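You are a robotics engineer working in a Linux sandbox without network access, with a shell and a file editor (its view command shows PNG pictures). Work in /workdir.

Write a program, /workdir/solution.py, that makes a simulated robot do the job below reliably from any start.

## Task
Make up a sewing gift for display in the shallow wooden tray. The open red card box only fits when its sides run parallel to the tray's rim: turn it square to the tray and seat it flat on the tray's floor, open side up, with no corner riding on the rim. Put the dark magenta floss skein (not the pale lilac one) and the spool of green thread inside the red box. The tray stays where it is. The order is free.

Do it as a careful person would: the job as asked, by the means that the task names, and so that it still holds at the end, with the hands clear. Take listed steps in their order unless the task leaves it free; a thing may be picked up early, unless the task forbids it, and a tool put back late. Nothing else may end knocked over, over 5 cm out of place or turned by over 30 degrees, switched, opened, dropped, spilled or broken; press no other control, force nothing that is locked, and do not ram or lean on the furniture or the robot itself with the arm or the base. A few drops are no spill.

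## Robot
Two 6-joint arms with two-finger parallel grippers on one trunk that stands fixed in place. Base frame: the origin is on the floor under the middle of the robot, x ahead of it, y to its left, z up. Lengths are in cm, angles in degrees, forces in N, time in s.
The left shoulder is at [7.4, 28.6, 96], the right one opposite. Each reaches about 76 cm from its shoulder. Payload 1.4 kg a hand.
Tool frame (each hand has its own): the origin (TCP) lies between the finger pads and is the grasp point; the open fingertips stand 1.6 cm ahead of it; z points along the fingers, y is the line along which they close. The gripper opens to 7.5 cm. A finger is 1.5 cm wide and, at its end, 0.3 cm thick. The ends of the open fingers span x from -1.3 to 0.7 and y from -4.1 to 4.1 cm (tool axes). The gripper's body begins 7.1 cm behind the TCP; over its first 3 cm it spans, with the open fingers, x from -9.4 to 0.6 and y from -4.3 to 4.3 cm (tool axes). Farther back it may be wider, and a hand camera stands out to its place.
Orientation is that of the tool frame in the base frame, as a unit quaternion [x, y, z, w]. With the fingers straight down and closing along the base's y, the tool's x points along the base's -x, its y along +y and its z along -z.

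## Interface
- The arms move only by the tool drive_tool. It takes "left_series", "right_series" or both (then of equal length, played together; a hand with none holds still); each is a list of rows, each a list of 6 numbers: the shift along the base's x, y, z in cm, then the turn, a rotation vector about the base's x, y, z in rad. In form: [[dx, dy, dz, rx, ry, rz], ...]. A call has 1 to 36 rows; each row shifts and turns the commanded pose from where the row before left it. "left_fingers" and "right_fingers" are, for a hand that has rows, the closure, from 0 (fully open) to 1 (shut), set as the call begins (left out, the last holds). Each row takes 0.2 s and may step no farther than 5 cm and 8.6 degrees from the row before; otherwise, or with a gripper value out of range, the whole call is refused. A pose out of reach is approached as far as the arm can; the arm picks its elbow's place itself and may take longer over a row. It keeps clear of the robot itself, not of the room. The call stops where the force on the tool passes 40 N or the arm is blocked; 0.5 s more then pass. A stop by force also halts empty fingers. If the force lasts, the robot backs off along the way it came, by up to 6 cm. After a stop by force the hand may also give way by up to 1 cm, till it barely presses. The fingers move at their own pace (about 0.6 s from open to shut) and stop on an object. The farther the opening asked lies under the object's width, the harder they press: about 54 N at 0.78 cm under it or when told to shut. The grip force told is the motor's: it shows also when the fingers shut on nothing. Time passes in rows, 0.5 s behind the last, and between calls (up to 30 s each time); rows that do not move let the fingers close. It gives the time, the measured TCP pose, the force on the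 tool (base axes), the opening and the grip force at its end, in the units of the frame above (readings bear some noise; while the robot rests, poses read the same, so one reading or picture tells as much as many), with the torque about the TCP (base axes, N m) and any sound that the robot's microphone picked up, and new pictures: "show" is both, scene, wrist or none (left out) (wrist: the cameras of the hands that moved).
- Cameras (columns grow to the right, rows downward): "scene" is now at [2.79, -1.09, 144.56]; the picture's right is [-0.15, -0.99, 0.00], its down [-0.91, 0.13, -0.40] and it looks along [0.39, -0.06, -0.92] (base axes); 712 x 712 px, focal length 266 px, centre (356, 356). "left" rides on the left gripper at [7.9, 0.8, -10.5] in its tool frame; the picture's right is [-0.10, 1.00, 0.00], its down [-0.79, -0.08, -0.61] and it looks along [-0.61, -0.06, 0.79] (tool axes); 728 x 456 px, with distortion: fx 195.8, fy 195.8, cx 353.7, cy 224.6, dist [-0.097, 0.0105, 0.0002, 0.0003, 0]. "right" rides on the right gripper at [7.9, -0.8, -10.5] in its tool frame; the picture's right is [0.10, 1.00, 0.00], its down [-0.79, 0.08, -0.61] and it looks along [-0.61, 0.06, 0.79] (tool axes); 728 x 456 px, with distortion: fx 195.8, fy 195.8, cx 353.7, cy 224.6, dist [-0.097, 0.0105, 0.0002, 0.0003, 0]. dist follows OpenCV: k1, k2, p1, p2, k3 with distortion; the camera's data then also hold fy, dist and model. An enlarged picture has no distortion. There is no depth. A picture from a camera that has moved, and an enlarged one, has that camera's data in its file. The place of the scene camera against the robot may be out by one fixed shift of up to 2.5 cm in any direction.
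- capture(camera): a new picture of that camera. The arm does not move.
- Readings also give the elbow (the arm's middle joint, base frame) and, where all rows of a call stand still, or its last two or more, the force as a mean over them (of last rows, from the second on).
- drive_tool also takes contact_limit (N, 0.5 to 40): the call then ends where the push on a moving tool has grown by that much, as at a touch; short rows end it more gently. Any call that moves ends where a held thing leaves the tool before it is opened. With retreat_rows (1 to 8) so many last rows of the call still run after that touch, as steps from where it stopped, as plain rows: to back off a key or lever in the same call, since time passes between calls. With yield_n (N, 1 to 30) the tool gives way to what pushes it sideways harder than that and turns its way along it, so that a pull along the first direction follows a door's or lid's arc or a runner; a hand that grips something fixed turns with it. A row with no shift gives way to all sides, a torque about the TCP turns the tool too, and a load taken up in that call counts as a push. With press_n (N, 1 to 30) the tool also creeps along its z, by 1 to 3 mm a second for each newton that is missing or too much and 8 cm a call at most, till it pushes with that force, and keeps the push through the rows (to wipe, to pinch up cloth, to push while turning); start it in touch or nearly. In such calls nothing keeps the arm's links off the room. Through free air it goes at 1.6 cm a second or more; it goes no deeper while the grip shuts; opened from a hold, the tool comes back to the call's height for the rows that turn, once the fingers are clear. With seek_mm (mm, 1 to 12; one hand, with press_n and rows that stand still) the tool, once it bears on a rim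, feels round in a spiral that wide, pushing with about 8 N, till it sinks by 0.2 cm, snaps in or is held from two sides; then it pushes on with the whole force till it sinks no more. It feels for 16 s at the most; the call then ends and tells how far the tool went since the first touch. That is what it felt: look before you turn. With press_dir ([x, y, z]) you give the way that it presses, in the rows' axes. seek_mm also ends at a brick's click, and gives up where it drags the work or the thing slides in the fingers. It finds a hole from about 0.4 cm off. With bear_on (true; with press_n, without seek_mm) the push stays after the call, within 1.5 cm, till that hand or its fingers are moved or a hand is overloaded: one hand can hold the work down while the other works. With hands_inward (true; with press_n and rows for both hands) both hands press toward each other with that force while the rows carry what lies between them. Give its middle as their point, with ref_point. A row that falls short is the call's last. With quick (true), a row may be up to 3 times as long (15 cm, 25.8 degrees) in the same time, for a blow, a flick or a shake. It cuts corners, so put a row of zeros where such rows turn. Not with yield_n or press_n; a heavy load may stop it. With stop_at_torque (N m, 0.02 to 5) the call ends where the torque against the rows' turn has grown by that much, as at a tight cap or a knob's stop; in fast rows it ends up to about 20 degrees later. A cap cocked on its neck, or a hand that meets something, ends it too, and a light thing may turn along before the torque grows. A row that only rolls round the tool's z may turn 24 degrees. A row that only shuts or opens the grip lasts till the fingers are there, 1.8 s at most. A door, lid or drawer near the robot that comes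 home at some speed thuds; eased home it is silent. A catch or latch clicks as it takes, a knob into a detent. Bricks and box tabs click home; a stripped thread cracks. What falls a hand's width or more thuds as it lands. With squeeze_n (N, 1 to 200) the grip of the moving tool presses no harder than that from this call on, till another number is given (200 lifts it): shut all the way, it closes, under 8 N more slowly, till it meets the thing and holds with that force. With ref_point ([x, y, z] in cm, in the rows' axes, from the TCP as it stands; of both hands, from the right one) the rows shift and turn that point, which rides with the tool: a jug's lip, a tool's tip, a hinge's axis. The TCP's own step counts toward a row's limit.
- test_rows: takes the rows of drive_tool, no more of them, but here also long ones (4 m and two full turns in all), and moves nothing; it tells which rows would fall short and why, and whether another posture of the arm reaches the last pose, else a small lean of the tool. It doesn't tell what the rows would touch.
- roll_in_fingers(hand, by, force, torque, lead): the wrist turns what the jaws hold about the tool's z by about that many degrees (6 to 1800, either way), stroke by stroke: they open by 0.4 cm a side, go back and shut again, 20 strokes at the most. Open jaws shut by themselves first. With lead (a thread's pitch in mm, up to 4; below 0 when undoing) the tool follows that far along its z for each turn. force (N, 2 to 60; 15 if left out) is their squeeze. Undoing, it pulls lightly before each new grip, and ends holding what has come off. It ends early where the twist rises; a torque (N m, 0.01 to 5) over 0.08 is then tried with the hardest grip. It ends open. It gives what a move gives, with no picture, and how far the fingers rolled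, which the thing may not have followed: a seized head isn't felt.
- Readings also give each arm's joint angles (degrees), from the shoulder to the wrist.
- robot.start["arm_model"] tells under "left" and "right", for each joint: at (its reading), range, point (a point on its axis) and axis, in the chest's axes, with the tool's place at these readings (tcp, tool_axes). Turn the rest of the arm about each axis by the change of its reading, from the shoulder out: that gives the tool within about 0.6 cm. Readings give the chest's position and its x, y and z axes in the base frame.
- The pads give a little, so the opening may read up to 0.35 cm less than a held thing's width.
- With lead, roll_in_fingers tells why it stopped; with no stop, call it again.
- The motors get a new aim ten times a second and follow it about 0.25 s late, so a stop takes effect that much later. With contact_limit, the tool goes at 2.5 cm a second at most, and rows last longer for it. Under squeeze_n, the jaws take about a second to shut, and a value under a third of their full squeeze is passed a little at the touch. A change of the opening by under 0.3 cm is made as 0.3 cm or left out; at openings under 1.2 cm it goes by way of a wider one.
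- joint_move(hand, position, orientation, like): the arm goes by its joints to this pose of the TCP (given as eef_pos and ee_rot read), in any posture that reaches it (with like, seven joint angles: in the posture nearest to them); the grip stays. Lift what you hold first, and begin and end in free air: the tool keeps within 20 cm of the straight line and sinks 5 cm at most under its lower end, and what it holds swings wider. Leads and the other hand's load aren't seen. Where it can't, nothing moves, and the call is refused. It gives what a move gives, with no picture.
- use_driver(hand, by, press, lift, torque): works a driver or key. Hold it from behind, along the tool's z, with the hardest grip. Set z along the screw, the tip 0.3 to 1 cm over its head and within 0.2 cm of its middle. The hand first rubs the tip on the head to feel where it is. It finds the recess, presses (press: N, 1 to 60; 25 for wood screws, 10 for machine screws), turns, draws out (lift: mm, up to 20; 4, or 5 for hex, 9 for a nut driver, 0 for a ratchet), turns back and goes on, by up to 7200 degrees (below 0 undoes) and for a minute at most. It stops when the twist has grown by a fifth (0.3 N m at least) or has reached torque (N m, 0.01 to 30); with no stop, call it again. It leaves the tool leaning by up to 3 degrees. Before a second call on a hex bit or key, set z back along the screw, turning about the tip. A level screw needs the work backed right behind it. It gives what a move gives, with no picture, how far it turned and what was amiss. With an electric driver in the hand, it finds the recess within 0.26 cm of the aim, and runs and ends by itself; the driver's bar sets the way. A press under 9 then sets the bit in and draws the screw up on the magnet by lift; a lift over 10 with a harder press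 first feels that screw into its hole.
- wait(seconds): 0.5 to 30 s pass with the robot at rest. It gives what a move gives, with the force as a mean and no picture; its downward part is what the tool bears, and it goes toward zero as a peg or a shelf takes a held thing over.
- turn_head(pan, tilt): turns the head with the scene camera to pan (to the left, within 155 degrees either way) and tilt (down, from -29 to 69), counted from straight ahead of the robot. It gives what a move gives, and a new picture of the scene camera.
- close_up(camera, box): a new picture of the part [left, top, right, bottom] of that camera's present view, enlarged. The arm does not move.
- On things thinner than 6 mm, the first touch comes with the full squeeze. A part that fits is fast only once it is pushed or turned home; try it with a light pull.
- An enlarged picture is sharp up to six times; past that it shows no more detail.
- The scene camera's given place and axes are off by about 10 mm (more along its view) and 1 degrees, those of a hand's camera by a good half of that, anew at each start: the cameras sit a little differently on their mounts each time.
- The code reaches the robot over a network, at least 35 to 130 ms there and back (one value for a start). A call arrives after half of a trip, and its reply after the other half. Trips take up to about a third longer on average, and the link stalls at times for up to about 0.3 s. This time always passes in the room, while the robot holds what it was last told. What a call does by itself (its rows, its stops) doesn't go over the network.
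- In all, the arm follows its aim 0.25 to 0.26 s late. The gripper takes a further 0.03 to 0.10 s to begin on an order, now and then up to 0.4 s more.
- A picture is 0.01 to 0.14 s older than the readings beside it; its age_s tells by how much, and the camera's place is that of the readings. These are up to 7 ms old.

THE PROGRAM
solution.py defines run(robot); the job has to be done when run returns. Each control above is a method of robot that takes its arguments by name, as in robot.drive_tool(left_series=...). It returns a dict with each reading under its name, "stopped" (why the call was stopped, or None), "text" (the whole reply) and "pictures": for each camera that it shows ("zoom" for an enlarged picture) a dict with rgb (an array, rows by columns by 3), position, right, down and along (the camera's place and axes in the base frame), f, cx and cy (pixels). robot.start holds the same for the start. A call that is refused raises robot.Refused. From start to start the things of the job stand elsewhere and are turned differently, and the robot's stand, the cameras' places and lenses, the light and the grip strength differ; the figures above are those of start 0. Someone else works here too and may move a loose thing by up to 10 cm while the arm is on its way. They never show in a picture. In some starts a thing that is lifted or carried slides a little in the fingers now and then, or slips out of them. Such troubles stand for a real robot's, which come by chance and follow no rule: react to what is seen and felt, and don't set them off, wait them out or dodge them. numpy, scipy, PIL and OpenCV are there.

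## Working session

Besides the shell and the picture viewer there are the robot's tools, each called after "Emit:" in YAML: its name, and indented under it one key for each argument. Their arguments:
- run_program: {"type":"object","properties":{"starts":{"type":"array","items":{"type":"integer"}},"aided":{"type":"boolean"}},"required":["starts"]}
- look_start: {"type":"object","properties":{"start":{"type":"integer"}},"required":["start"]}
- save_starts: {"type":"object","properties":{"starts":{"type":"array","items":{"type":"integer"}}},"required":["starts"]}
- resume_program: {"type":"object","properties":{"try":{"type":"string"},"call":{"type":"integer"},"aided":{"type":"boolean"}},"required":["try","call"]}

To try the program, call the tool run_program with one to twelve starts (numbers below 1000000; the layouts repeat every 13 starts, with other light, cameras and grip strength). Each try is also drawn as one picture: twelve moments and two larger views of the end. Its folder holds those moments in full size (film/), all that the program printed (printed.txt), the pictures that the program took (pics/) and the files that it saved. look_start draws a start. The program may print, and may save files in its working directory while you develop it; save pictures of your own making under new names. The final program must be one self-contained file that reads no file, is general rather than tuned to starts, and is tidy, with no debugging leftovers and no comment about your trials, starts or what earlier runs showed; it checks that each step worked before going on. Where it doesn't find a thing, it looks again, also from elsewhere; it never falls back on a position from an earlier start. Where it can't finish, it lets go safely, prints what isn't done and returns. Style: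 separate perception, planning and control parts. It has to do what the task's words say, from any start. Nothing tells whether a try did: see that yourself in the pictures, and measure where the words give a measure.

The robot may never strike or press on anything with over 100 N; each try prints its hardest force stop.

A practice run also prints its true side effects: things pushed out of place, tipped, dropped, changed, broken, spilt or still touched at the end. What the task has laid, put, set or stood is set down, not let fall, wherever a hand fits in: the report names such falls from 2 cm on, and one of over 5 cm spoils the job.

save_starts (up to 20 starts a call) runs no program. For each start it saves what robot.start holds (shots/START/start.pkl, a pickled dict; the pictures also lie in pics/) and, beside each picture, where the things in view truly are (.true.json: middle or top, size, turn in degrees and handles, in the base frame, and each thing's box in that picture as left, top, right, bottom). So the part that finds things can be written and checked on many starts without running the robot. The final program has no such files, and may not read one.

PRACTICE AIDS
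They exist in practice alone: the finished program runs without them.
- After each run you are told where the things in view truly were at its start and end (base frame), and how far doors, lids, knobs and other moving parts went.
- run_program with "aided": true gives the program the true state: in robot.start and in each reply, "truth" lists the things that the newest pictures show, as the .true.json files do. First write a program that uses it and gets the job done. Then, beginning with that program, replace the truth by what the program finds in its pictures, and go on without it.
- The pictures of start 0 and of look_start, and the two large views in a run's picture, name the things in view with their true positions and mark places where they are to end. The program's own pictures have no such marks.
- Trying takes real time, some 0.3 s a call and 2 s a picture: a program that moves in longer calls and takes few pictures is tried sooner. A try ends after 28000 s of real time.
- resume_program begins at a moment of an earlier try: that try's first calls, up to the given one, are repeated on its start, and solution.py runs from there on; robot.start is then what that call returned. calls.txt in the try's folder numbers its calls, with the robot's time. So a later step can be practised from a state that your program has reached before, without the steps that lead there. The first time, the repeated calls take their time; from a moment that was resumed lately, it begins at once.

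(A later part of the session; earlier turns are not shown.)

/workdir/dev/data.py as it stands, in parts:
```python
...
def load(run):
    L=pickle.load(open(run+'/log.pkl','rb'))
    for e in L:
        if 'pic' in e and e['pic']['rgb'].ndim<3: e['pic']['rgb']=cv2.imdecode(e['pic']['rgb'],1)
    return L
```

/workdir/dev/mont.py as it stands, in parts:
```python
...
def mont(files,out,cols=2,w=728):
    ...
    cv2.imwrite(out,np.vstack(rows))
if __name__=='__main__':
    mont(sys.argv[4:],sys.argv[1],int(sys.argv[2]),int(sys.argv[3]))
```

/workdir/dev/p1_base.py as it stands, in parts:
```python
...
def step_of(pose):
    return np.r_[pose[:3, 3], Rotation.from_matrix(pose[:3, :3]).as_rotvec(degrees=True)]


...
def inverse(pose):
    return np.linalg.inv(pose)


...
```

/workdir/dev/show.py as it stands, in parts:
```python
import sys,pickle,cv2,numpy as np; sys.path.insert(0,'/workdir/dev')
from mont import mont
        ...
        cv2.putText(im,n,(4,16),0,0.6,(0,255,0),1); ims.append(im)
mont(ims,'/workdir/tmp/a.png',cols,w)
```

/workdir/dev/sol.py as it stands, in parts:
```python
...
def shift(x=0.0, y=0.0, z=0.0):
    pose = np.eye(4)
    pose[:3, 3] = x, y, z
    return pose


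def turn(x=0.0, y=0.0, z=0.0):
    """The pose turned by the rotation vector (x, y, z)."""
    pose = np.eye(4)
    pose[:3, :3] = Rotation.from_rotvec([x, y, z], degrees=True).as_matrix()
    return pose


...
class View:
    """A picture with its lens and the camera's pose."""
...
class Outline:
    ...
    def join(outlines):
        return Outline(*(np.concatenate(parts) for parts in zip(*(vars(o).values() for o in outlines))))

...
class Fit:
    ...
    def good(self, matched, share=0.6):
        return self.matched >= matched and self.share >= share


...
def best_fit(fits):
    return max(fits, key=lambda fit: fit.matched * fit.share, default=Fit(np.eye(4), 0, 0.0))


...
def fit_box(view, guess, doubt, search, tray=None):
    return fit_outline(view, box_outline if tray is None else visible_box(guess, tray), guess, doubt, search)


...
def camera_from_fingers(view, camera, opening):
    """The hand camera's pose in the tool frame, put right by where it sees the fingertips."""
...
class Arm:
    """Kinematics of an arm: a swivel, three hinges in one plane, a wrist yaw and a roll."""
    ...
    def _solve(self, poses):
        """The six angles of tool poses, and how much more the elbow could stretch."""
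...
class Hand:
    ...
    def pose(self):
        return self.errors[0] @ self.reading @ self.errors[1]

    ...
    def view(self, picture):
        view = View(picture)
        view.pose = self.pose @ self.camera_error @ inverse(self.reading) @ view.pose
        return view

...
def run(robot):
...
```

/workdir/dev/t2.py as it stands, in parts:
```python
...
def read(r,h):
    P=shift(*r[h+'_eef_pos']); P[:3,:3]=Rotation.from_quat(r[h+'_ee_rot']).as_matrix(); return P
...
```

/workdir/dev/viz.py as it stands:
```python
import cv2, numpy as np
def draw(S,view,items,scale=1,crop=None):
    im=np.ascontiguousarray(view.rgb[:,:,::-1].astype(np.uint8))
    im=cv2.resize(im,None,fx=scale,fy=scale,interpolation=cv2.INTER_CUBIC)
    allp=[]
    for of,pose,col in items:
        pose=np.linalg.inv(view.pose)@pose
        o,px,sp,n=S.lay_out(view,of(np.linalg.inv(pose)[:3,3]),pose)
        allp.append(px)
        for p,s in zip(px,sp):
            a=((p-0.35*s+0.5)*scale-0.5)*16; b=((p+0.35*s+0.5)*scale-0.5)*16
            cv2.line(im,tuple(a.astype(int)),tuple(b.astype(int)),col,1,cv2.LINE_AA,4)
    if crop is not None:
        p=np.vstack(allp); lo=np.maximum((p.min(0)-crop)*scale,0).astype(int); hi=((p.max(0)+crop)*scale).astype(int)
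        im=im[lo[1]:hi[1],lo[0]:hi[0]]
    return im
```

```bash
cd /workdir; for s in 1 2 4 5 6 9; do echo "== $s"; grep -v '^      #' runs/007_start$s/printed.txt | grep -v 'in seat\|  aim' | cut -c1-260 | head -22; done; python3 - <<'E'
import pickle
L=pickle.load(open('/workdir/runs/007_start2/log.pkl','rb'))
for n,(name,a,r) in enumerate(L[:40]):
    if r.get('truth'): print(n,name,r['truth']); break
print(L[0][2].keys())
E
```

```text
== 1
left camera [-0.11  0.01 -0.61]
right camera [ 0.32  0.05 -0.67]
scene 75.15 {'tray': array([43.76, 13.5 , 75.15,  0.  ,  0.  , 70.19]), 'box': array([ 43.88, -29.2 ,  75.6 ,   0.01,   0.13,  38.04]), 'skein': array([ 44.33,  39.05,  75.15,   0.  ,   0.  , -16.33]), 'spool': array([ 47.17, -15.77,  75.13,  -0.3 ,  -0.29,   
right errors [-0.74  3.14 -0.78] [-0.91 -1.09  3.48]
plan box 0.0718169481358173 [ -7.42   0.44   2.85 116.4  116.4  -20.53]
scene 74.55 {'tray': array([44.13, 13.83, 74.55,  0.  ,  0.  , 69.11]), 'box': array([43.42, 13.48, 76.11,  2.42, -1.09, 69.14]), 'skein': array([ 45.28,  40.01,  74.55,   0.  ,   0.  , -16.99]), 'spool': array([ 46.81, -15.7 ,  74.53,  -0.04,  -0.18,  -0.  ])
left errors [-0.98  2.52  0.88] [-2.17  1.44 -0.21]
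plan box 0.034152878918525226 [  7.43   0.44   2.85 116.4  116.4  -20.53]
TROUBLE with the box: the tray does not show where it was.
scene 74.43 {'tray': array([44.22, 13.84, 74.43,  0.  ,  0.  , 69.15]), 'box': array([43.44, 13.48, 76.12,  2.59, -0.66, 69.14]), 'skein': array([ 45.31,  40.04,  74.43,   0.  ,   0.  , -17.26]), 'spool': array([ 46.91, -15.74,  74.41,  -0.01,  -0.11,  -0.  ])
left errors [-0.79  2.27  1.02] [-2.05  1.73 -0.19]
plan box 0.01581499541662239 [  7.42   0.44   2.85 116.4  116.4  -20.53]
TROUBLE with the box: the left hand was stopped: stopped in row 5 (left hand): the force on the tool passed its limit at 45 N (the readings are from after the stop); the commanded pose is now the measured one.
scene 74.76 {'tray': array([44.93, 12.21, 74.76,  0.  ,  0.  , 69.22]), 'box': array([44.88, 12.9 , 76.05,  0.32,  0.19, 69.47]), 'skein': array([ 44.59,  39.26,  74.76,   0.  ,   0.  , -16.5 ]), 'spool': array([ 47.34, -15.84,  74.75,  -0.34,  -0.19,   0.  ])
left errors [-2.12  5.31  1.14] [-1.15  0.96 -1.98]
plan box 0.5329683599463546 [  7.42   0.44   2.85 116.4  116.4  -20.53]
TROUBLE with the box: the tray does not show where it was.
scene 74.77 {'tray': array([44.93, 12.21, 74.77,  0.  ,  0.  , 69.21]), 'box': array([44.88, 12.9 , 76.06,  0.37,  0.17, 69.47]), 'skein': array([ 44.59,  39.29,  74.77,   0.  ,   0.  , -16.55]), 'spool': array([ 47.32, -15.84,  74.76,  -0.31,  -0.18,   0.  ])
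left errors [-1.4   6.5   1.51] [ 0.16  1.27 -1.07]
plan box 0.5066556185897365 [  7.42   0.44   2.85 116.4  116.4  -20.53]
TROUBLE with the box: the tray does not show where it was.
scene 74.79 {'tray': array([44.92, 12.21, 74.79,  0.  ,  0.  , 69.23]), 'box': array([44.88, 12.9 , 76.05,  0.33,  0.16, 69.46]), 'skein': array([ 44.58,  39.27,  74.79,   0.  ,   0.  , -16.47]), 'spool': array([ 47.31, -15.83,  74.78,  -0.32,  -0.18,   0.  ])
== 2
left camera [-0.24  0.08 -0.01]
right camera [-0.24  0.11 -0.03]
scene 76.12 {'tray': array([53.01,  3.02, 76.12,  0.  ,  0.  , 89.9 ]), 'box': array([ 41.27, -23.41,  76.59,   0.11,   0.08,  29.71]), 'skein': array([44.31, 35.38, 76.12,  0.  ,  0.  ,  0.35]), 'spool': array([39.62,  4.25, 76.11, -0.13, -0.11,  0.  ])} ['bo
right errors [-1.29 -1.75  0.89] [ 3.38  1.85 -3.36]
plan box 0.4252229567513165 [ -7.42   0.55   2.81 113.44 113.44 -25.15]
TROUBLE with the box: the tray does not show where it was.
scene 76.11 {'tray': array([53.02,  3.03, 76.11,  0.  ,  0.  , 89.9 ]), 'box': array([ 41.27, -23.41,  76.58,   0.1 ,   0.09,  29.71]), 'skein': array([44.31, 35.38, 76.11,  0.  ,  0.  ,  0.41]), 'spool': array([39.63,  4.25, 76.1 , -0.15, -0.1 ,  0.  ])} ['bo
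right errors [-1.28 -1.72  0.9 ] [ 3.41  1.85 -3.36]
plan box 0.42526148912974737 [ -7.43   0.55   2.81 113.44 113.44 -25.15]
TROUBLE with the box: the tray does not show where it was.
scene 76.12 {'tray': array([53.01,  3.03, 76.12,  0.  ,  0.  , 89.94]), 'box': array([ 41.27, -23.41,  76.59,   0.09,   0.1 ,  29.7 ]), 'skein': array([44.3 , 35.38, 76.12,  0.  ,  0.  ,  0.33]), 'spool': array([39.62,  4.25, 76.11, -0.13, -0.1 ,  0.  ])} ['bo
right errors [-1.35 -1.71  0.93] [ 3.54  1.75 -3.39]
plan box 0.4255986029752934 [ -7.42   0.55   2.81 113.44 113.44 -25.15]
TROUBLE with the box: the tray does not show where it was.
scene 76.12 {'tray': array([53.01,  3.03, 76.12,  0.  ,  0.  , 89.9 ]), 'box': array([ 41.28, -23.41,  76.59,   0.1 ,   0.08,  29.71]), 'skein': array([44.31, 35.37, 76.12,  0.  ,  0.  ,  0.38]), 'spool': array([39.63,  4.25, 76.11, -0.14, -0.1 ,  0.  ])} ['bo
right errors [-1.31 -1.7   0.89] [ 3.48  1.82 -3.38]
plan box 0.4253028668339752 [ -7.43   0.55   2.81 113.44 113.44 -25.15]
TROUBLE with the box: the tray does not show where it was.
scene 76.11 {'tray': array([53.01,  3.03, 76.11,  0.  ,  0.  , 89.9 ]), 'box': array([ 41.28, -23.42,  76.58,   0.1 ,   0.09,  29.7 ]), 'skein': array([44.31, 35.38, 76.11,  0.  ,  0.  ,  0.39]), 'spool': array([39.63,  4.25, 76.1 , -0.14, -0.09,  0.  ])} ['bo
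right errors [-1.35 -1.71  0.93] [ 3.48  1.8  -3.42]
plan box 0.42532418945766604 [ -7.43   0.55   2.81 113.44 113.44 -25.15]
TROUBLE with the box: the tray does not show where it was.
== 4
left camera [ 0.44 -0.43 -1.19]
right camera [-0.28 -0.39  0.04]
scene 75.6 {'tray': array([57.88,  3.43, 75.6 ,  0.  ,  0.  ,  0.66]), 'box': array([ 49.31, -22.7 ,  76.07,   0.02,   0.08,  40.13]), 'skein': array([  49.83,   29.57,   75.6 ,   -0.  ,   -0.  , -156.08]), 'spool': array([42.76,  5.78, 75.58, -0.09, -0.46,  0
right errors [1.07 0.22 0.33] [0.48 0.24 4.15]
plan box 2.3160171323378513 [  7.43   2.67   2.75 110.4  110.4  -29.58]
scene 75.97 {'tray': array([57.72,  3.32, 75.97,  0.  ,  0.  ,  0.46]), 'box': array([58.42,  3.54, 76.48, -0.04,  0.18,  0.53]), 'skein': array([  49.53,   29.38,   75.97,   -0.  ,   -0.  , -156.14]), 'spool': array([42.54,  5.76, 75.94, -0.07, -0.49, -0.  ])
left errors [ 1.92 -0.82  0.36] [ 1.41 -1.54 -2.66]
plan skein 0.96071736859433 [   0.44   -0.23    1.33 -167.55   -2.58   29.54]
   held [ 0.37 -0.14  0.81  0.58 -0.13 -0.76] off [-1.2  -0.02  4.78 -1.91 -2.02 -1.66]
   held [ 0.4  -0.12  0.79  0.43 -0.2  -1.15] off [0.05 0.88 4.42 0.4  0.17 0.44]
   down [-0.09  0.14 -0.7   0.81 -0.13 -0.12]
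scene 76.02 {'tray': array([57.65,  3.33, 76.02,  0.  ,  0.  ,  0.46]), 'box': array([58.25,  3.73, 76.48, -0.04,  0.15,  0.49]), 'skein': array([  59.12,    4.36,   76.02,   -0.  ,   -0.  , -137.09]), 'spool': array([42.5 ,  5.77, 75.99, -0.03, -0.48,  0.  ])
left errors [ 1.8  -1.2   0.38] [ 1.08 -1.55 -2.79]
plan spool 0.0010116189533476586 [ -0.31   0.31   2.55  61.68 148.9  -10.88]
TROUBLE with the spool: the spool does not show where it was.
scene 76.08 {'tray': array([57.59,  3.31, 76.08,  0.  ,  0.  ,  0.46]), 'box': array([58.19,  3.71, 76.54,  0.02,  0.17,  0.49]), 'skein': array([  59.08,    4.36,   76.08,   -0.  ,   -0.  , -137.1 ]), 'spool': array([42.47,  5.76, 76.05, -0.03, -0.43,  0.  ])
left errors [ 1.56 -1.43  0.41] [ 0.99 -1.38 -3.  ]
plan spool 0.0009037247943173836 [ -0.31   0.31   2.55  61.68 148.9  -10.88]
TROUBLE with the spool: the spool does not show where it was.
scene 76.05 {'tray': array([57.62,  3.32, 76.05,  0.  ,  0.  ,  0.45]), 'box': array([58.21,  3.72, 76.52,  0.03,  0.16,  0.49]), 'skein': array([  59.09,    4.35,   76.05,   -0.  ,   -0.  , -137.15]), 'spool': array([42.48,  5.76, 76.03, -0.07, -0.41, -0.  ])
left errors [ 1.61 -1.38  0.55] [ 1.01 -1.28 -2.92]
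plan spool 0.0008602389350321452 [ -0.31   0.31   2.55  61.68 148.9  -10.88]
== 5
left camera [-0.33  0.51 -0.46]
right camera [ 0.23  0.46 -0.76]
scene 75.76 {'tray': array([53.05,  2.31, 75.76,  0.  ,  0.  , 86.74]), 'box': array([ 46.44, -32.54,  76.14,   0.04,   0.08,  21.81]), 'skein': array([54.92, 35.14, 75.76,  0.  ,  0.  , 12.88]), 'spool': array([ 36.12, -19.1 ,  75.74,  -0.35,  -0.25,   0.  ])
right errors [-0.6  -1.3   0.23] [ 0.84 -1.63  2.01]
plan box 0.5771503283979089 [ -7.42   0.55   2.81 113.44 113.44 -25.15]
scene 76.2 {'tray': array([52.62,  2.24, 76.2 ,  0.  ,  0.  , 86.83]), 'box': array([52.52,  2.56, 76.73,  0.06,  0.09, 86.81]), 'skein': array([54.53, 34.87, 76.2 ,  0.  ,  0.  , 12.68]), 'spool': array([ 35.93, -18.98,  76.17,  -0.32,  -0.38,  -0.  ])} ['ske
TROUBLE with the skein: the left hand's camera does not show the box and the tray.
scene 76.22 {'tray': array([52.61,  2.24, 76.22,  0.  ,  0.  , 86.81]), 'box': array([52.52,  2.56, 76.73,  0.08,  0.07, 86.81]), 'skein': array([54.53, 34.87, 76.22,  0.  ,  0.  , 12.72]), 'spool': array([ 35.92, -18.97,  76.19,  -0.32,  -0.4 ,  -0.  ])} ['sk
TROUBLE with the skein: the left hand's camera does not show the box and the tray.
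scene 76.2 {'tray': array([52.63,  2.24, 76.2 ,  0.  ,  0.  , 86.87]), 'box': array([52.52,  2.56, 76.72,  0.05,  0.11, 86.81]), 'skein': array([54.54, 34.88, 76.2 ,  0.  ,  0.  , 12.73]), 'spool': array([ 35.93, -18.98,  76.17,  -0.33,  -0.42,  -0.  ])} ['ske
TROUBLE with the skein: the left hand's camera does not show the box and the tray.
scene 76.21 {'tray': array([52.62,  2.24, 76.21,  0.  ,  0.  , 86.8 ]), 'box': array([52.52,  2.55, 76.73,  0.09,  0.08, 86.8 ]), 'skein': array([54.53, 34.87, 76.21,  0.  ,  0.  , 12.75]), 'spool': array([ 35.92, -18.97,  76.18,  -0.32,  -0.4 ,  -0.  ])} ['sk
TROUBLE with the skein: the left hand's camera does not show the box and the tray.
scene 76.22 {'tray': array([52.62,  2.24, 76.22,  0.  ,  0.  , 86.8 ]), 'box': array([52.52,  2.56, 76.73,  0.09,  0.08, 86.81]), 'skein': array([54.53, 34.87, 76.22,  0.  ,  0.  , 12.78]), 'spool': array([ 35.92, -18.97,  76.19,  -0.32,  -0.41,  -0.  ])} ['sk
TROUBLE with the skein: the left hand's camera does not show the box and the tray.
scene 76.2 {'tray': array([52.62,  2.24, 76.2 ,  0.  ,  0.  , 86.82]), 'box': array([52.52,  2.56, 76.72,  0.08,  0.08, 86.82]), 'skein': array([54.53, 34.88, 76.2 ,  0.  ,  0.  , 12.74]), 'spool': array([ 35.93, -18.97,  76.18,  -0.32,  -0.41,  -0.  ])} ['ske
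right errors [-0.63 -1.87  0.47] [ 0.4  -1.95  1.76]
plan spool 0.26455340309225395 [ -0.39  -0.39   2.51 -59.84 144.47  13.27]
TROUBLE with the spool: the spool does not show where it was.
scene 76.22 {'tray': array([52.62,  2.24, 76.22,  0.  ,  0.  , 86.78]), 'box': array([52.52,  2.56, 76.73,  0.1 ,  0.06, 86.82]), 'skein': array([54.54, 34.88, 76.22,  0.  ,  0.  , 12.76]), 'spool': array([ 38.18, -24.94,  76.19,  -0.43,  -0.34,  -0.  ])} ['sk
right errors [-0.74 -1.78  0.4 ] [ 0.44 -2.03  1.82]
plan spool 0.26466900379990776 [ -0.39  -0.39   2.51 -59.84 144.47  13.27]
== 6
left camera [ 0.78  0.24 -0.8 ]
right camera [ 0.42  0.28 -1.01]
scene 77.64 {'tray': array([ 43.23,  11.74,  77.64,   0.  ,   0.  , 144.8 ]), 'box': array([ 50.41, -23.34,  77.7 ,  -0.01,  -0.1 , -73.86]), 'skein': array([ 55.47,  38.68,  77.64,   0.  ,   0.  , -48.52]), 'spool': array([43.14, -4.35, 77.62, -0.26, -0.26,  
right errors [-0.07  0.94  1.9 ] [ 0.46 -2.45 -4.16]
plan box 0.5274196721190546 [  -7.42   -2.55    2.81 -113.44  113.44   25.15]
scene 77.7 {'tray': array([ 42.51,  10.85,  77.7 ,   0.  ,   0.  , -35.44]), 'box': array([ 42.85,  10.5 ,  78.25,   0.2 ,  -0.22, -34.43]), 'spool': array([43.1 , -4.35, 77.67, -0.23, -0.29,  0.  ])} ['skein', 'spool']
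left errors [-0.92  1.29  1.53] [-4.35 -1.08  2.09]
plan spool 0.08294700662043422 [ -0.31   0.31   2.55  61.68 148.9  -10.88]
TROUBLE with the spool: the spool does not show where it was.
scene 77.68 {'tray': array([ 42.52,  10.85,  77.68,   0.  ,   0.  , -35.48]), 'box': array([ 42.86,  10.5 ,  78.24,   0.21,  -0.21, -34.42]), 'spool': array([48.82, -9.65, 77.66, -0.27, -0.44, -0.  ])} ['skein', 'spool']
right errors [0.9  1.64 1.2 ] [-0.05 -3.09 -4.67]
plan spool 0.09115923616709444 [ -0.22  -0.38   2.55 -81.04 140.36  14.29]
   held [-0.25  0.04 -0.21 -0.13 -2.68  0.41] off [-0.37 -0.34  5.92  1.53 -0.54 -0.43]
   held [-0.22  0.05 -0.21 -0.17 -2.63  0.43] off [-0.05 -0.14  4.35 -0.57  0.85 -0.63]
   down [ 0.08  0.08 -0.13 -0.03 -0.23  0.17]
scene 77.75 {'tray': array([ 42.82,  11.05,  77.75,   0.  ,   0.  , -35.27]), 'box': array([ 43.06,  10.65,  78.48,  -0.08,  -0.09, -34.31]), 'spool': array([44.53,  5.94, 78.62, -0.12, -0.14, -0.  ])} ['skein']
Not done: the magenta skein is not in the box; it was not found.
cpu 38.530960942
== 9
left camera [-0.36 -0.89 -0.21]
right camera [-0.77 -0.64  0.  ]
scene 77.44 {'tray': array([50.28,  3.65, 77.44,  0.  ,  0.  , 29.95]), 'box': array([ 52.28, -32.92,  77.57,  -0.1 ,  -0.03,  21.34]), 'skein': array([64.61, 30.35, 77.44,  0.  ,  0.  , 24.69]), 'spool': array([ 53.56, -13.71,  77.41,  -0.27,  -0.34,  -0.  ])
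right errors [-1.39  0.99  1.35] [-0.58 -0.07  2.26]
plan box 1.7073796568372144 [ -7.42  -1.68   2.88 119.27 119.27 -15.7 ]
TROUBLE with the box: the box does not show where it was.
scene 77.41 {'tray': array([50.3 ,  3.66, 77.41,  0.  ,  0.  , 29.95]), 'box': array([ 52.  , -25.86,  77.58,  -0.09,  -0.01,  23.82]), 'skein': array([64.64, 30.36, 77.41,  0.  ,  0.  , 24.62]), 'spool': array([ 53.58, -13.72,  77.39,  -0.23,  -0.34,  -0.  ])
right errors [-1.39  0.89  1.33] [-0.68 -0.21  2.07]
plan box 1.9151015655494446 [ -7.43  -1.68   2.88 119.27 119.27 -15.7 ]
scene 77.5 {'tray': array([50.36,  3.42, 77.5 ,  0.  ,  0.  , 30.34]), 'box': array([50.65,  3.28, 78.09, -0.13, -0.03, 29.83]), 'skein': array([64.54, 30.29, 77.5 ,  0.  ,  0.  , 24.71]), 'spool': array([ 53.51, -13.7 ,  77.48,  -0.21,  -0.35,   0.  ])} ['ske
left errors [-0.89 -1.21  0.93] [ 0.42 -1.74 -4.44]
plan skein 2.062852385510286 [ -2.17   0.22   1.24  -3.5  149.5  -13.08]
TROUBLE with the skein: the skein is no longer where it was.
scene 77.52 {'tray': array([50.34,  3.42, 77.52,  0.  ,  0.  , 30.31]), 'box': array([50.65,  3.28, 78.09, -0.14, -0.06, 29.83]), 'skein': array([64.56, 30.3 , 77.52,  0.  ,  0.  , 24.64]), 'spool': array([ 53.5 , -13.7 ,  77.5 ,  -0.2 ,  -0.32,   0.  ])} ['sk
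left errors [-1.18 -1.38  1.08] [ 0.23 -1.57 -4.79]
plan skein 2.163061059823452 [ -2.17   0.22   1.24  -3.5  149.5  -13.08]
TROUBLE with the skein: the skein is no longer where it was.
scene 77.49 {'tray': array([50.37,  3.43, 77.49,  0.  ,  0.  , 30.33]), 'box': array([50.65,  3.28, 78.08, -0.15, -0.03, 29.83]), 'skein': array([64.57, 30.31, 77.49,  0.  ,  0.  , 24.65]), 'spool': array([ 53.53, -13.71,  77.46,  -0.21,  -0.32,   0.  ])} ['sk
left errors [-1.17 -1.24  1.1 ] [ 0.38 -1.55 -4.82]
plan skein 2.1614311407817626 [ -2.17   0.22   1.24  -3.5  149.5  -13.08]
TROUBLE with the skein: the skein is no longer where it was.
Not done: the red box or the wooden tray was not found.
0 start [{'name': 'red gift box', 'centre': [42.1, -22.3, 77.7], 'size': [15.0, 13.0, 3.5], 'yaw': 30.0, 'tilt': 0, 'foot_top_z': [76.0, 79.5]}, {'name': 'floss tray', 'top': [53.5, 4.0, 76.3], 'size': [17.4, 13.4], 'yaw': -90.0}, {'name': 'magenta floss skein', 'centre': [44.7, 36.0, 76.7], 'size': [12.1, 12.1, 1.4], 'yaw': 45.0, 'tilt': 1, 'foot_top_z': [75.8, 77.5]}, {'name': 'red gift box', 'top': [42.1, -22.3, 76.1], 'size': [14.7, 12.7], 'yaw': 30.0}, {'name': 'thread spool', 'centre': [40.2, 5.3, 78.1], 'size': [2.8, 2.8, 4.3], 'yaw': 19.0, 'tilt': 0, 'foot_top_z': [76.0, 80.3]}, {'name': 'floss tray', 'centre': [53.5, 4.0, 77.1], 'size': [19.0, 15.0, 2.2], 'yaw': -90.0, 'tilt': 0, 'foot_top_z': [76.0, 78.2]}, {'name': 'order card', 'centre': [39.5, -77.5, 76.0], 'size': [12.7, 7.6, 0.0], 'yaw': -93.0, 'tilt': 0, 'foot_top_z': [76.0, 76.0]}]
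dict_keys(['stopped', 'text', 'clock', 'left_eef_pos', 'left_ee_rot', 'left_contact_force', 'left_torque', 'left_gripper_width', 'left_grip_force', 'left_joint angles', 'left_elbow', 'right_eef_pos', 'right_ee_rot', 'right_contact_force', 'right_torque', 'right_gripper_width', 'right_grip_force', 'right_joint angles', 'right_elbow', 'chest position', 'chest axes', 'head pan, tilt', 'truth', 'arm_model', 'pictures'])
```

```bash
cd /workdir; cat > dev/replay.py <<'E'
"""Offline replay: python3 dev/replay.py runs/X last_call [cols width fit_index...]"""
import os; os.environ['OMP_NUM_THREADS']='1'
import sys,pickle,cv2,numpy as np,importlib,inspect
sys.path.insert(0,'/workdir/dev')
from mont import mont
from viz import draw
np.set_printoptions(precision=2,suppress=True,linewidth=200)
class Stop(BaseException): pass
def load(run):
    return pickle.load(open(run+'/log.pkl','rb'))
def dec(r):
    r=dict(r); r['pictures']={k:{**p,'rgb':cv2.imdecode(p['rgb'],1)} for k,p in r['pictures'].items()}; return r
class Replay:
    class Refused(Exception): pass
    def __init__(s,L,last): s.L,s.n,s.last=L,0,last; s.start=dec(L[0][2])
    def __getattr__(s,name):
        def call(**a):
            s.n+=1
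            if s.n>s.last or s.n>=len(s.L): raise Stop('end')
            if s.L[s.n][0]!=name: raise Stop('diverged at %d: %s vs %s'%(s.n,name,s.L[s.n][0]))
            return dec(s.L[s.n][2])
        return call
def replay(run,last,S=None,quiet=False):
    S=S or importlib.import_module('sol'); R=Replay(load(run),last); fits=[]
    orig=S.fit_outline
    def fo(view,of,guess,doubt,search=None):
        f=orig(view,of,guess,doubt,search)
        st=[x.function for x in inspect.stack()[1:4]]
        import copy
        v=copy.copy(view); v.pose=view.pose.copy()
        fits.append((R.n,v,of,guess,f,st))
        if not quiet: print('  fit',len(fits)-1,'#%d'%R.n,'<'.join(st),f.matched,round(f.share,2),S.step_of(S.inverse(guess)@f.pose))
        return f
    S.fit_outline=fo
    try: S.run(R)
    except Stop as e: print(e)
    S.fit_outline=orig
    return S,R,fits
def show(S,fits,idx,cols,w,crop=40):
    ims=[]
    for i in idx:
        n,v,of,g,f,st=fits[i]
        ims.append(draw(S,v,[(of,g,(255,200,0)),(of,f.pose,(0,255,0))],3,crop))
    mont(ims,'/workdir/tmp/a.png',cols,w)
if __name__=='__main__':
    S,R,fits=replay(sys.argv[1],int(sys.argv[2]))
    if len(sys.argv)>3: show(S,fits,[int(i) for i in sys.argv[5:]],int(sys.argv[3]),int(sys.argv[4]))
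E
cat dev/mont.py; grep -n '#' runs/007_start2/printed.txt | head -22 | cut -c1-170; python3 dev/replay.py runs/007_start2 20 1 1000 -1
```

```text
import sys, cv2, numpy as np
def mont(files,out,cols=2,w=728):
    ims=[]
    for f in files:
        im=cv2.imread(f) if isinstance(f,str) else f
        s=w/im.shape[1]
        if abs(s-1)>0.03: im=cv2.resize(im,None,fx=s,fy=s,interpolation=cv2.INTER_AREA if s<1 else cv2.INTER_CUBIC)
        im=im[:,:w].copy()
        if isinstance(f,str): cv2.putText(im,'/'.join(f.split('/')[-3::2])[-26:],(4,14),0,0.5,(0,255,0),1)
        ims.append(im)
    rows=[]
    for i in range(0,len(ims),cols):
        sub=ims[i:i+cols]; H=max(x.shape[0] for x in sub)
        row=np.zeros((H,w*cols,3),np.uint8)
        for j,x in enumerate(sub): row[:x.shape[0],j*w:j*w+x.shape[1]]=x
        rows.append(row)
    cv2.imwrite(out,np.vstack(rows))
if __name__=='__main__':
    mont(sys.argv[4:],sys.argv[1],int(sys.argv[2]),int(sys.argv[3]))
1:      #1 t3 l d[ 6.37 33.54 -6.77] r[0.6 0.1 0.2] -> [38.03 43.93 92.24] F[-4.4 -1.7 -1.2] w7.50 
2:      #2 close_up red g[42.1, -22.3, 77.7] y30.0 t0 magen[44.7, 36.0, 76.7] y45.0 t1 threa[40.2, 5.3, 78.1] y19.0 t0
4:      #3 t7 l d[-8.03 -0.93  5.76] r[-12. -32. -40.] -> [30.09 43.1  97.47] F[1.7 0.4 0. ] w7.50 
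5:      #4 t9 r d[ 11.75   2.09 -10.77] r[0.6 0.1 0.3] -> [ 37.62 -44.1   92.23] F[-4.   1.1 -0.6] w7.50 
6:      #5 close_up red g[42.1, -22.3, 77.7] y30.0 t0 magen[44.7, 36.0, 76.7] y45.0 t1 threa[40.2, 5.3, 78.1] y19.0 t0
8:      #6 t13 r d[-7.62  1.1   5.77] r[ 12.  -32.4  40.1] -> [ 30.29 -42.87  97.44] F[-0.7  1.7 -2.4] w7.50 
9:      #7 turn_head red g[42.1, -22.3, 77.7] y30.0 t0 magen[44.7, 36.0, 76.7] y45.0 t1 threa[40.2, 5.3, 78.1] y19.0 t0
10:      #8 capture red g[42.1, -22.3, 77.7] y30.0 t0 magen[44.7, 36.0, 76.7] y45.0 t1 threa[40.2, 5.3, 78.1] y19.0 t0
11:      #9 close_up red g[42.1, -22.3, 77.7] y30.0 t0 magen[44.7, 36.0, 76.7] y45.0 t1 threa[40.2, 5.3, 78.1] y19.0 t0
12:      #10 close_up red g[42.1, -22.3, 77.7] y30.0 t0 magen[44.7, 36.0, 76.7] y45.0 t1 threa[40.2, 5.3, 78.1] y19.0 t0
13:      #11 close_up red g[42.1, -22.3, 77.7] y30.0 t0 magen[44.7, 36.0, 76.7] y45.0 t1 threa[40.2, 5.3, 78.1] y19.0 t0
15:      #12 capture red g[42.1, -22.3, 77.7] y30.0 t0 magen[44.7, 36.0, 76.7] y45.0 t1 threa[40.2, 5.3, 78.1] y19.0 t0
18:      #13 t24 r d[ 23.44  40.22 -11.1 ] r[  1.    8.7 -41.2] -> [53.84 -2.86 87.07] F[-6.6 -3.9 -0.8] w7.50 
19:      #14 capture red g[42.1, -22.3, 77.7] y30.0 t0 magen[44.7, 36.0, 76.7] y45.0 t1 threa[40.2, 5.3, 78.1] y19.0 t0 floss[53.5, 4.0, 77.1] y-90.0 t0
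20:      #15 t28 r d[-23.84 -40.14  10.93] r[-1.6 -8.3 41. ] -> [ 29.79 -42.74  97.53] F[-1.4  3.3 -1.7] w7.50 
22:      #16 capture red g[42.1, -22.3, 77.7] y30.0 t0 magen[44.7, 36.0, 76.7] y45.0 t1 threa[40.2, 5.3, 78.1] y19.0 t0
23:      #17 close_up red g[42.1, -22.3, 77.7] y30.0 t0 magen[44.7, 36.0, 76.7] y45.0 t1 threa[40.2, 5.3, 78.1] y19.0 t0
24:      #18 close_up red g[42.1, -22.3, 77.7] y30.0 t0 magen[44.7, 36.0, 76.7] y45.0 t1 threa[40.2, 5.3, 78.1] y19.0 t0
25:      #19 close_up red g[42.1, -22.3, 77.7] y30.0 t0 magen[44.7, 36.0, 76.7] y45.0 t1 threa[40.2, 5.3, 78.1] y19.0 t0
27:      #20 capture red g[42.1, -22.3, 77.7] y30.0 t0 magen[44.7, 36.0, 76.7] y45.0 t1 threa[40.2, 5.3, 78.1] y19.0 t0
30:      #21 t34 r d[ 23.94  40.07 -11.21] r[  2.    8.3 -41. ] -> [53.95 -2.96 86.85] F[-3.1 -2.  -0.4] w7.50 
31:      #22 capture red g[42.1, -22.3, 77.7] y30.0 t0 magen[44.7, 36.0, 76.7] y45.0 t1 threa[40.2, 5.3, 78.1] y19.0 t0 floss[53.5, 4.0, 77.1] y-90.0 t0
left camera [-0.24  0.08 -0.01]
right camera [-0.24  0.11 -0.03]
  fit 0 #9 fit_box<survey<survey_by 121 1.0 [-0.38  0.65  1.12 -1.07 -1.23  0.14]
  fit 1 #10 fit_tray<fits<find_tray 23 0.35 [-0.09 -0.05  0.15 -0.26 -0.29  0.06]
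  fit 2 #10 fit_tray<fits<find_tray 117 0.91 [-0.04 -0.5  -0.39  0.1   0.11  0.09]
  fit 3 #10 fit_tray<fits<find_tray 79 0.57 [ 0.27  0.37  0.04  0.2  -0.72  5.24]
  fit 4 #10 fit_tray<fits<find_tray 67 0.52 [ 0.08  0.01  0.03 -1.46 -0.77 -5.08]
  fit 5 #11 fit_tray<survey<survey_by 130 0.94 [-0.01 -0.24 -0.32 -0.36  0.6  -0.2 ]
  fit 6 #11 fit_box<survey<survey_by 121 1.0 [ 0. -0. -0.  0. -0.  0.]
  fit 7 #11 fit_spool<find_spool<survey 37 0.88 [ 0.63  0.02 -0.02 -0.13 -0.11  0.  ]
scene 76.12 {'tray': array([53.01,  3.02, 76.12,  0.  ,  0.  , 89.9 ]), 'box': array([ 41.27, -23.41,  76.59,   0.11,   0.08,  29.71]), 'skein': array([44.31, 35.38, 76.12,  0.  ,  0.  ,  0.35]), 'spool': array([39.62,  4.25, 76.11, -0.13, -0.11,  0.  ])} ['box', 'skein', 'spool']
  fit 8 #12 sight<take_bearings<move_thing 119 0.92 [ 1.17  1.97 -0.36  3.91  1.71 -1.03]
  fit 9 #12 sight<take_bearings<move_thing 202 0.8 [ 0.15 -0.21 -0.42  0.87 -0.1   0.21]
right errors [-1.29 -1.75  0.89] [ 3.38  1.85 -3.36]
plan box 0.4252229567513165 [ -7.42   0.55   2.81 113.44 113.44 -25.15]
  fit 10 #14 fit_tray<sight_tray<seat_box 68 0.5 [-1.83  1.08 -1.09  2.    1.23  1.55]
TROUBLE with the box: the tray does not show where it was.
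  fit 11 #17 fit_box<survey<survey_by 118 0.99 [-0.28  0.5   0.96 -0.94 -1.01 -0.25]
  fit 12 #18 fit_tray<fits<find_tray 21 0.28 [ 0.35  0.34 -0.09 -0.03  0.1  -0.99]
  fit 13 #18 fit_tray<fits<find_tray 119 0.93 [0.01 0.16 0.22 0.01 0.15 0.21]
  fit 14 #19 fit_tray<survey<survey_by 131 0.94 [-0.   -0.17 -0.23 -0.28  0.55 -0.21]
  fit 15 #19 fit_box<survey<survey_by 118 0.99 [-0.  0.  0.  0.  0.  0.]
  fit 16 #19 fit_spool<find_spool<survey 37 0.88 [ 0.63  0.01 -0.01 -0.15 -0.1   0.  ]
scene 76.11 {'tray': array([53.02,  3.03, 76.11,  0.  ,  0.  , 89.9 ]), 'box': array([ 41.27, -23.41,  76.58,   0.1 ,   0.09,  29.71]), 'skein': array([44.31, 35.38, 76.11,  0.  ,  0.  ,  0.41]), 'spool': array([39.63,  4.25, 76.1 , -0.15, -0.1 ,  0.  ])} ['box', 'skein', 'spool']
  fit 17 #20 sight<take_bearings<move_thing 122 0.94 [-0.12  0.18  0.29 -0.61  0.19 -0.27]
  fit 18 #20 sight<take_bearings<move_thing 201 0.81 [ 0.11 -0.19 -0.31  0.62 -0.17  0.29]
right errors [-1.28 -1.72  0.9 ] [ 3.41  1.85 -3.36]
plan box 0.42526148912974737 [ -7.43   0.55   2.81 113.44 113.44 -25.15]
end
```

View /workdir/tmp/a.png

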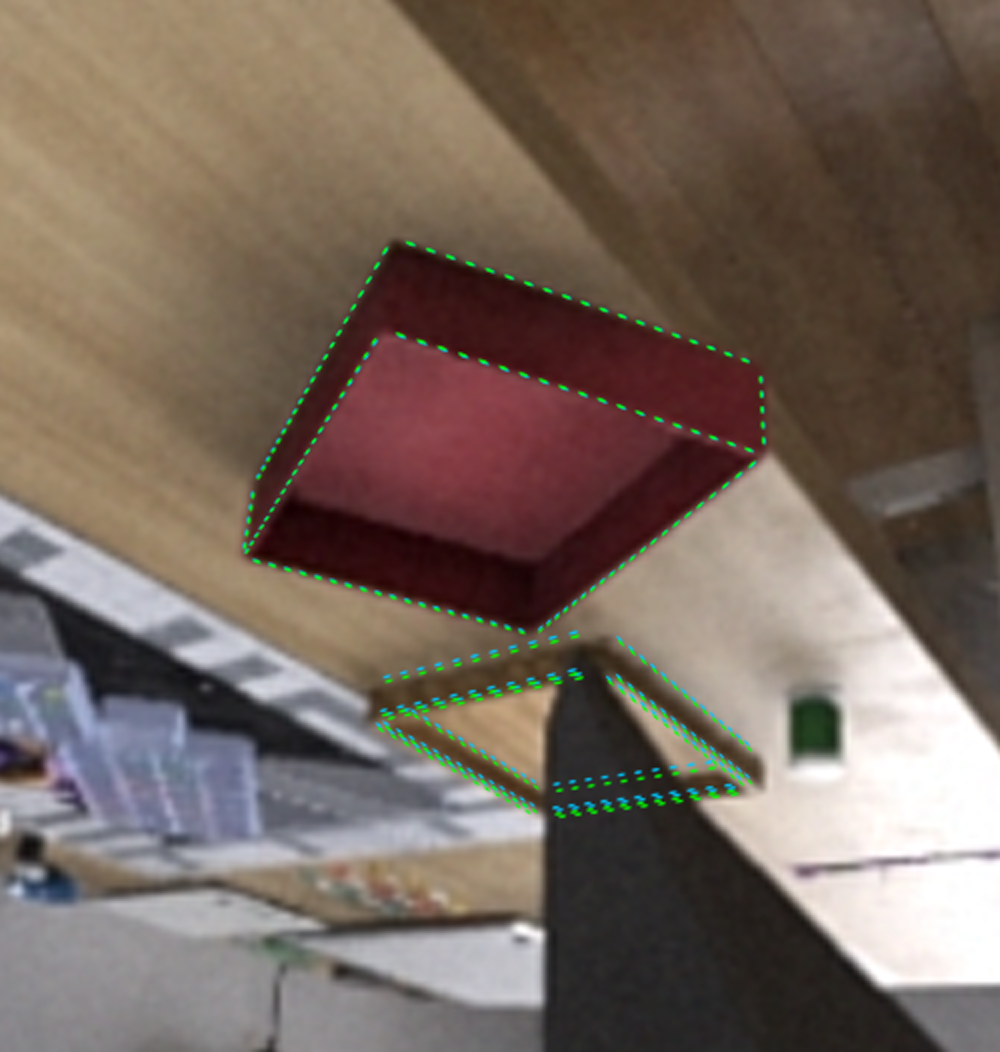

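```bash
cd /workdir; cp tmp/a.png tmp/a0.png; python3 dev/replay.py runs/007_start2 14 2 750 9 10 >/dev/null; cp tmp/a.png tmp/b.png
```

```text
(no output)
```

View /workdir/tmp/b.png

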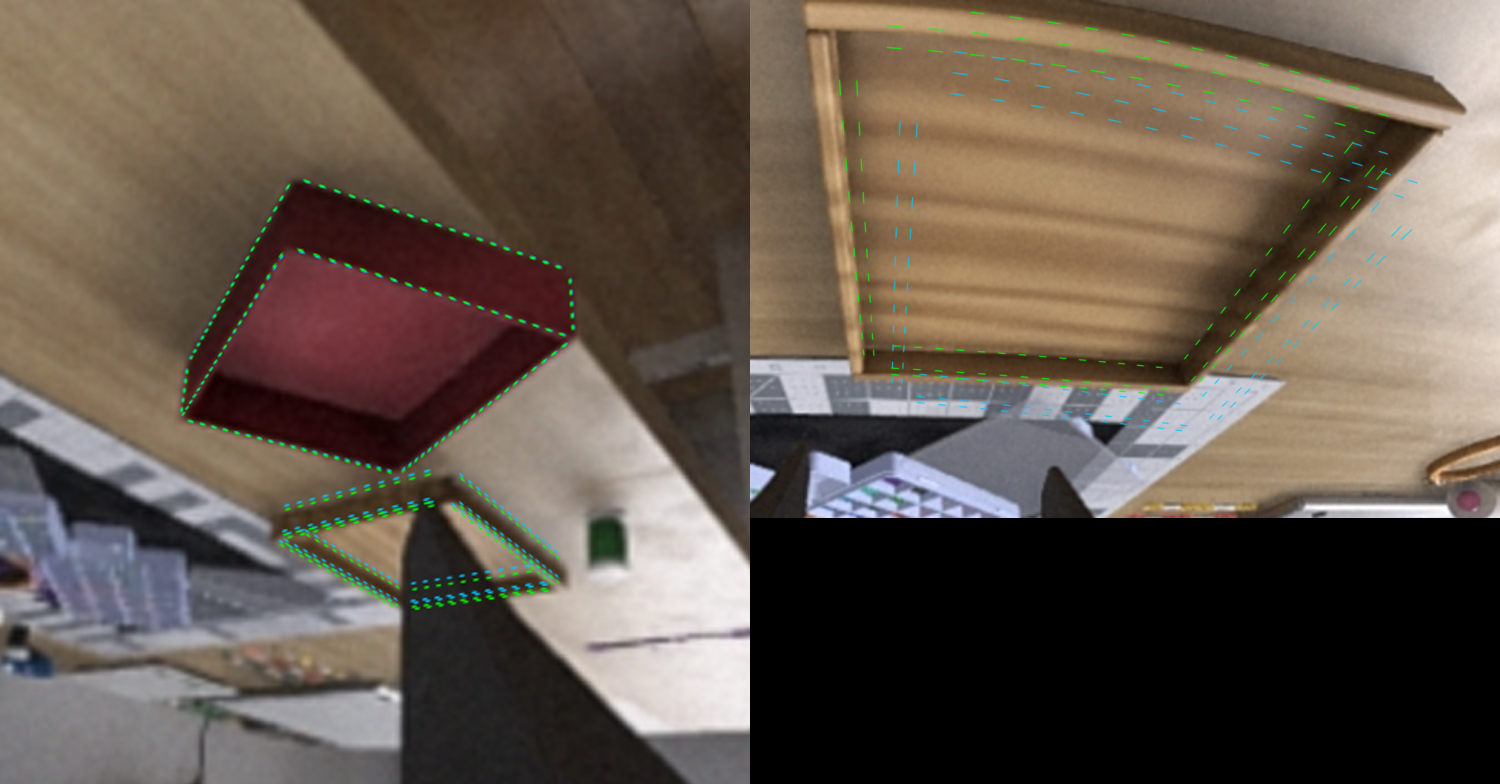

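```bash
cd /workdir; cat > dev/t10.py <<'E'
# hand error against truth, from box fits in hand pictures
import sys; sys.path.insert(0,'/workdir/dev')
from replay import *
import sol as S
from scipy.spatial.transform import Rotation as Rot
out=[]
import glob
for run in sorted(glob.glob('runs/00[67]_*')):
    L=load(run); cam={}
    def reading(r,side):
        p=S.shift(*r[side+'_eef_pos']); p[:3,:3]=Rot.from_quat(r[side+'_ee_rot']).as_matrix(); return p
    last=None
    for n,(name,a,r) in enumerate(L):
        side=a.get('camera')
        if side not in('left','right'): continue
        if name=='close_up':
            if side not in cam:
                v=S.View(dec(r)['pictures']['zoom']); told=S.inverse(reading(r,side))@v.pose
                f=S.camera_from_fingers(v,told,r[side+'_gripper_width'])
                if f is not None: cam[side]=f
            continue
        if r[side+'_gripper_width']<0.1: continue
        tb=[t for t in r.get('truth',[]) if t['name']=='red gift box' and 'centre' in t]
        if not tb or tb[0]['tilt']>0: continue
        t=tb[0]; box=S.shift(*t['centre'][:2],t['foot_top_z'][0])@S.turn(z=t['yaw'])
        R=reading(r,side); v=S.View(dec(r)['pictures'][side]); v.pose=R@cam[side]
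        if last is not None and np.linalg.norm(R-last)<0.6: continue
        last=R
        best=S.best_fit([S.fit_box(v,box,[2,2,2,4,4,5],s) for s in (25,50)])
        best=S.fit_box(v,best.pose,[3,3,3,6,6,6],5)
        if not best.good(45,0.8): continue
        T=box@S.inverse(best.pose)@R
        j=np.array(r[side+'_joint angles'])
        e=S.step_of(S.inverse(R)@T)[3:]
        arm=S.Arm(L[0][2]['arm_model'][side],np.array(L[0][2]['chest position']))
        dq=arm._solve(T)[0]-arm._solve(R)[0]
        out.append((run,n,side,R,T,j,best.matched,np.linalg.norm(v.pose[:3,3]-box[:3,3])))
        print(run[-6:],n,side[0],R[:3,3].round(0),'dp',(T-R)[:3,3],'rot',e.round(1),'dq',dq.round(1),'roll',j[-1].round(),best.matched,'d%.0f'%out[-1][-1])
pickle.dump(out,open('tmp/err.pkl','wb'))
E
python3 dev/t10.py > tmp/t10.txt; wc -l tmp/t10.txt; grep -v start[19] tmp/t10.txt | awk 'NR<=75' | cut -c1-150
```

```text
0 tmp/t10.txtTraceback (most recent call last):
  File "/workdir/dev/t10.py", line 9, in <module>
    L=load(run); cam={}
  File "/workdir/dev/replay.py", line 10, in load
    return pickle.load(open(run+'/log.pkl','rb'))
                       ~~~~^^^^^^^^^^^^^^^^^^^^^
FileNotFoundError: [Errno 2] No such file or directory: 'runs/006_start0/log.pkl'
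```

```bash
cd /workdir; sed -i "s/00\[67\]_/007_/" dev/t10.py; python3 dev/t10.py > tmp/t10.txt; wc -l tmp/t10.txt; grep  'start[3457]' tmp/t10.txt | awk 'NR<=70' | cut -c1-150
```

```text
0 tmp/t10.txtTraceback (most recent call last):
  File "/workdir/dev/t10.py", line 18, in <module>
    v=S.View(dec(r)['pictures']['zoom']); told=S.inverse(reading(r,side))@v.pose
                                                         ~~~~~~~^^^^^^^^
  File "/workdir/dev/t10.py", line 11, in reading
    p=S.shift(*r[side+'_eef_pos']); p[:3,:3]=Rot.from_quat(r[side+'_ee_rot']).as_matrix(); return p
               ~^^^^^^^^^^^^^^^^^
KeyError: 'left_eef_pos'
```

```bash
cd /workdir; python3 - <<'E'
s=open('dev/t10.py').read()
s=s.replace("    last=None\n","    last=None; cur={}\n").replace("        side=a.get('camera')\n","        cur={**cur,**r,'truth':r.get('truth',[])}; r=cur\n        side=a.get('camera')\n")
open('dev/t10.py','w').write(s)
E
python3 dev/t10.py > tmp/t10.txt; wc -l tmp/t10.txt; grep  'start[3457]' tmp/t10.txt | awk 'NR<=70' | cut -c1-150
```

```text
67 tmp/t10.txt
start3 14 r [57. -9. 87.] dp [ 0.23 -0.24  0.01] rot [-1.9 -0.6  0.9] dq [-0.9 -1.2  2.5 -2.6  2.  -0.1] roll 21.0 47 d28
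start3 16 r [55. -8. 84.] dp [ 0.1  -0.14 -0.07] rot [-2.  -0.6  0.7] dq [-0.7 -1.4  3.  -3.1  1.9 -0.3] roll 23.0 53 d28
start3 19 r [ 46. -39.  88.] dp [ 0.09  0.06 -0.02] rot [-1.  -1.2  1. ] dq [-0.6 -0.2  0.7 -1.1  1.6  0.6] roll -20.0 99 d26
start3 23 r [ 47. -39.  83.] dp [ 0.16  0.04 -0.15] rot [-1.5 -1.3  0.9] dq [-0.8  0.2  0.4 -1.2  2.2  0.3] roll -22.0 98 d22
start3 27 r [ 47. -39.  79.] dp [ 0.17 -0.07 -0.17] rot [-1.6 -1.3  0.9] dq [-1.   0.4  0.2 -1.1  2.4  0.1] roll -21.0 88 d21
start3 84 l [57. -1. 85.] dp [ 0.37  0.44 -0.91] rot [ 2.7 -0.2  1. ] dq [ 1.3  1.7 -1.9  1.4 -3.1  1.9] roll -31.0 81 d19
start3 88 l [57. -1. 83.] dp [ 0.36  0.36 -1.  ] rot [2.8 0.2 1. ] dq [ 1.2  2.1 -2.5  1.8 -3.1  1.8] roll -28.0 80 d18
start4 12 r [ 30. -43.  98.] dp [-0.25 -0.1  -0.11] rot [-0.8 -0.4  4.6] dq [-1.   1.4 -0.9  1.1  0.7  2.9] roll -78.0 93 d47
start4 19 r [ 52. -15.  88.] dp [ 0.24 -0.27 -0.39] rot [ 1.  -0.1  3. ] dq [-0.3  0.8 -0.6  0.6 -0.4  3.1] roll 67.0 107 d24
start4 23 r [ 51. -15.  83.] dp [ 0.2  -0.27 -0.5 ] rot [ 0.9 -0.2  3. ] dq [-0.3  0.8 -0.3  0.2 -0.5  3.1] roll 67.0 107 d20
start4 26 r [ 51. -15.  79.] dp [ 0.24 -0.24 -0.49] rot [ 1.1 -0.4  3. ] dq [-0.2  1.1 -0.8  0.6 -0.7  3.2] roll 68.0 98 d18
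start4 81 l [56.  3. 84.] dp [ 0.29  0.72 -0.92] rot [-1.   1.4 -0.1] dq [ 1.2  1.7 -1.4  1.  -1.5  0.7] roll 68.0 86 d20
start5 12 r [ 30. -43.  97.] dp [ 0.4  -0.27 -0.  ] rot [-0.9 -2.   1.3] dq [-1.2  2.  -1.5  0.9  2.2 -0.5] roll -79.0 104 d43
start5 14 r [53. -4. 87.] dp [ 0.21 -0.05 -0.36] rot [-1.3  1.2  1.8] dq [-0.9  0.8 -0.8  0.2  2.   1. ] roll 29.0 48 d33
start5 16 r [53. -3. 85.] dp [-0.27 -0.04 -0.34] rot [-1.6  0.6  1. ] dq [-0.5 -1.4  3.3 -2.4  1.9  0.5] roll 31.0 46 d32
start5 19 r [ 39. -32.  88.] dp [ 0.16 -0.24 -0.46] rot [-1.4  1.9  1.4] dq [-1.7 -0.2  1.2 -2.2  2.6 -0.7] roll 66.0 93 d24
start5 22 r [ 40. -33.  83.] dp [ 0.21 -0.21 -0.48] rot [-1.3  1.8  1.4] dq [-1.5  0.2  0.8 -2.1  2.4 -0.4] roll 65.0 84 d20
start7 14 r [ 30. -43.  98.] dp [-0.32  0.05 -0.27] rot [ 1.2  0.1 -0.2] dq [-0.2 -1.7  2.2 -1.7 -0.3  0.4] roll -78.0 110 d40
start7 16 r [54. -9. 88.] dp [-0.01  0.24 -0.27] rot [ 1.1 -1.7 -0.2] dq [ 0.8 -1.1  2.9 -2.8 -1.9  0.4] roll 23.0 47 d30
start7 18 r [53. -8. 85.] dp [-0.32  0.31 -0.34] rot [ 0.9 -2.2 -0.9] dq [ 1.1 -2.   4.8 -4.2 -2.1 -0. ] roll 24.0 54 d29
start7 21 r [ 51. -37.  89.] dp [ 0.02  0.25 -0.3 ] rot [ 1.3  0.7 -0.2] dq [ 0.7 -1.1  2.6 -2.7 -1.2  0.8] roll -69.0 105 d25
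start7 24 r [ 51. -38.  83.] dp [ 0.03  0.19 -0.34] rot [ 1.5  0.7 -0.2] dq [ 0.7 -1.   2.6 -3.  -1.2  0.9] roll -70.0 97 d21
start7 27 r [ 51. -38.  79.] dp [ 0.04  0.17 -0.43] rot [ 1.3  0.5 -0.1] dq [ 0.5 -0.6  2.1 -2.8 -0.9  0.8] roll -70.0 92 d18
start7 75 l [50. 29. 84.] dp [ 0.87  1.65 -3.63] rot [ 3.6 -2.6  0.3] dq [ 3.8  7.4 -3.1 -1.  -5.2  4.9] roll -53.0 52 d43
start7 77 l [54. -1. 84.] dp [ 0.29  0.42 -0.88] rot [-0.6  1.9  1.4] dq [ 0.   2.3 -2.7  1.9  1.3  1.4] roll -20.0 63 d19
start7 81 l [53. -1. 83.] dp [ 0.35  0.39 -0.95] rot [-0.7  1.8  1.2] dq [ 0.1  2.4 -2.8  1.8  1.2  1.3] roll -18.0 56 d18
```

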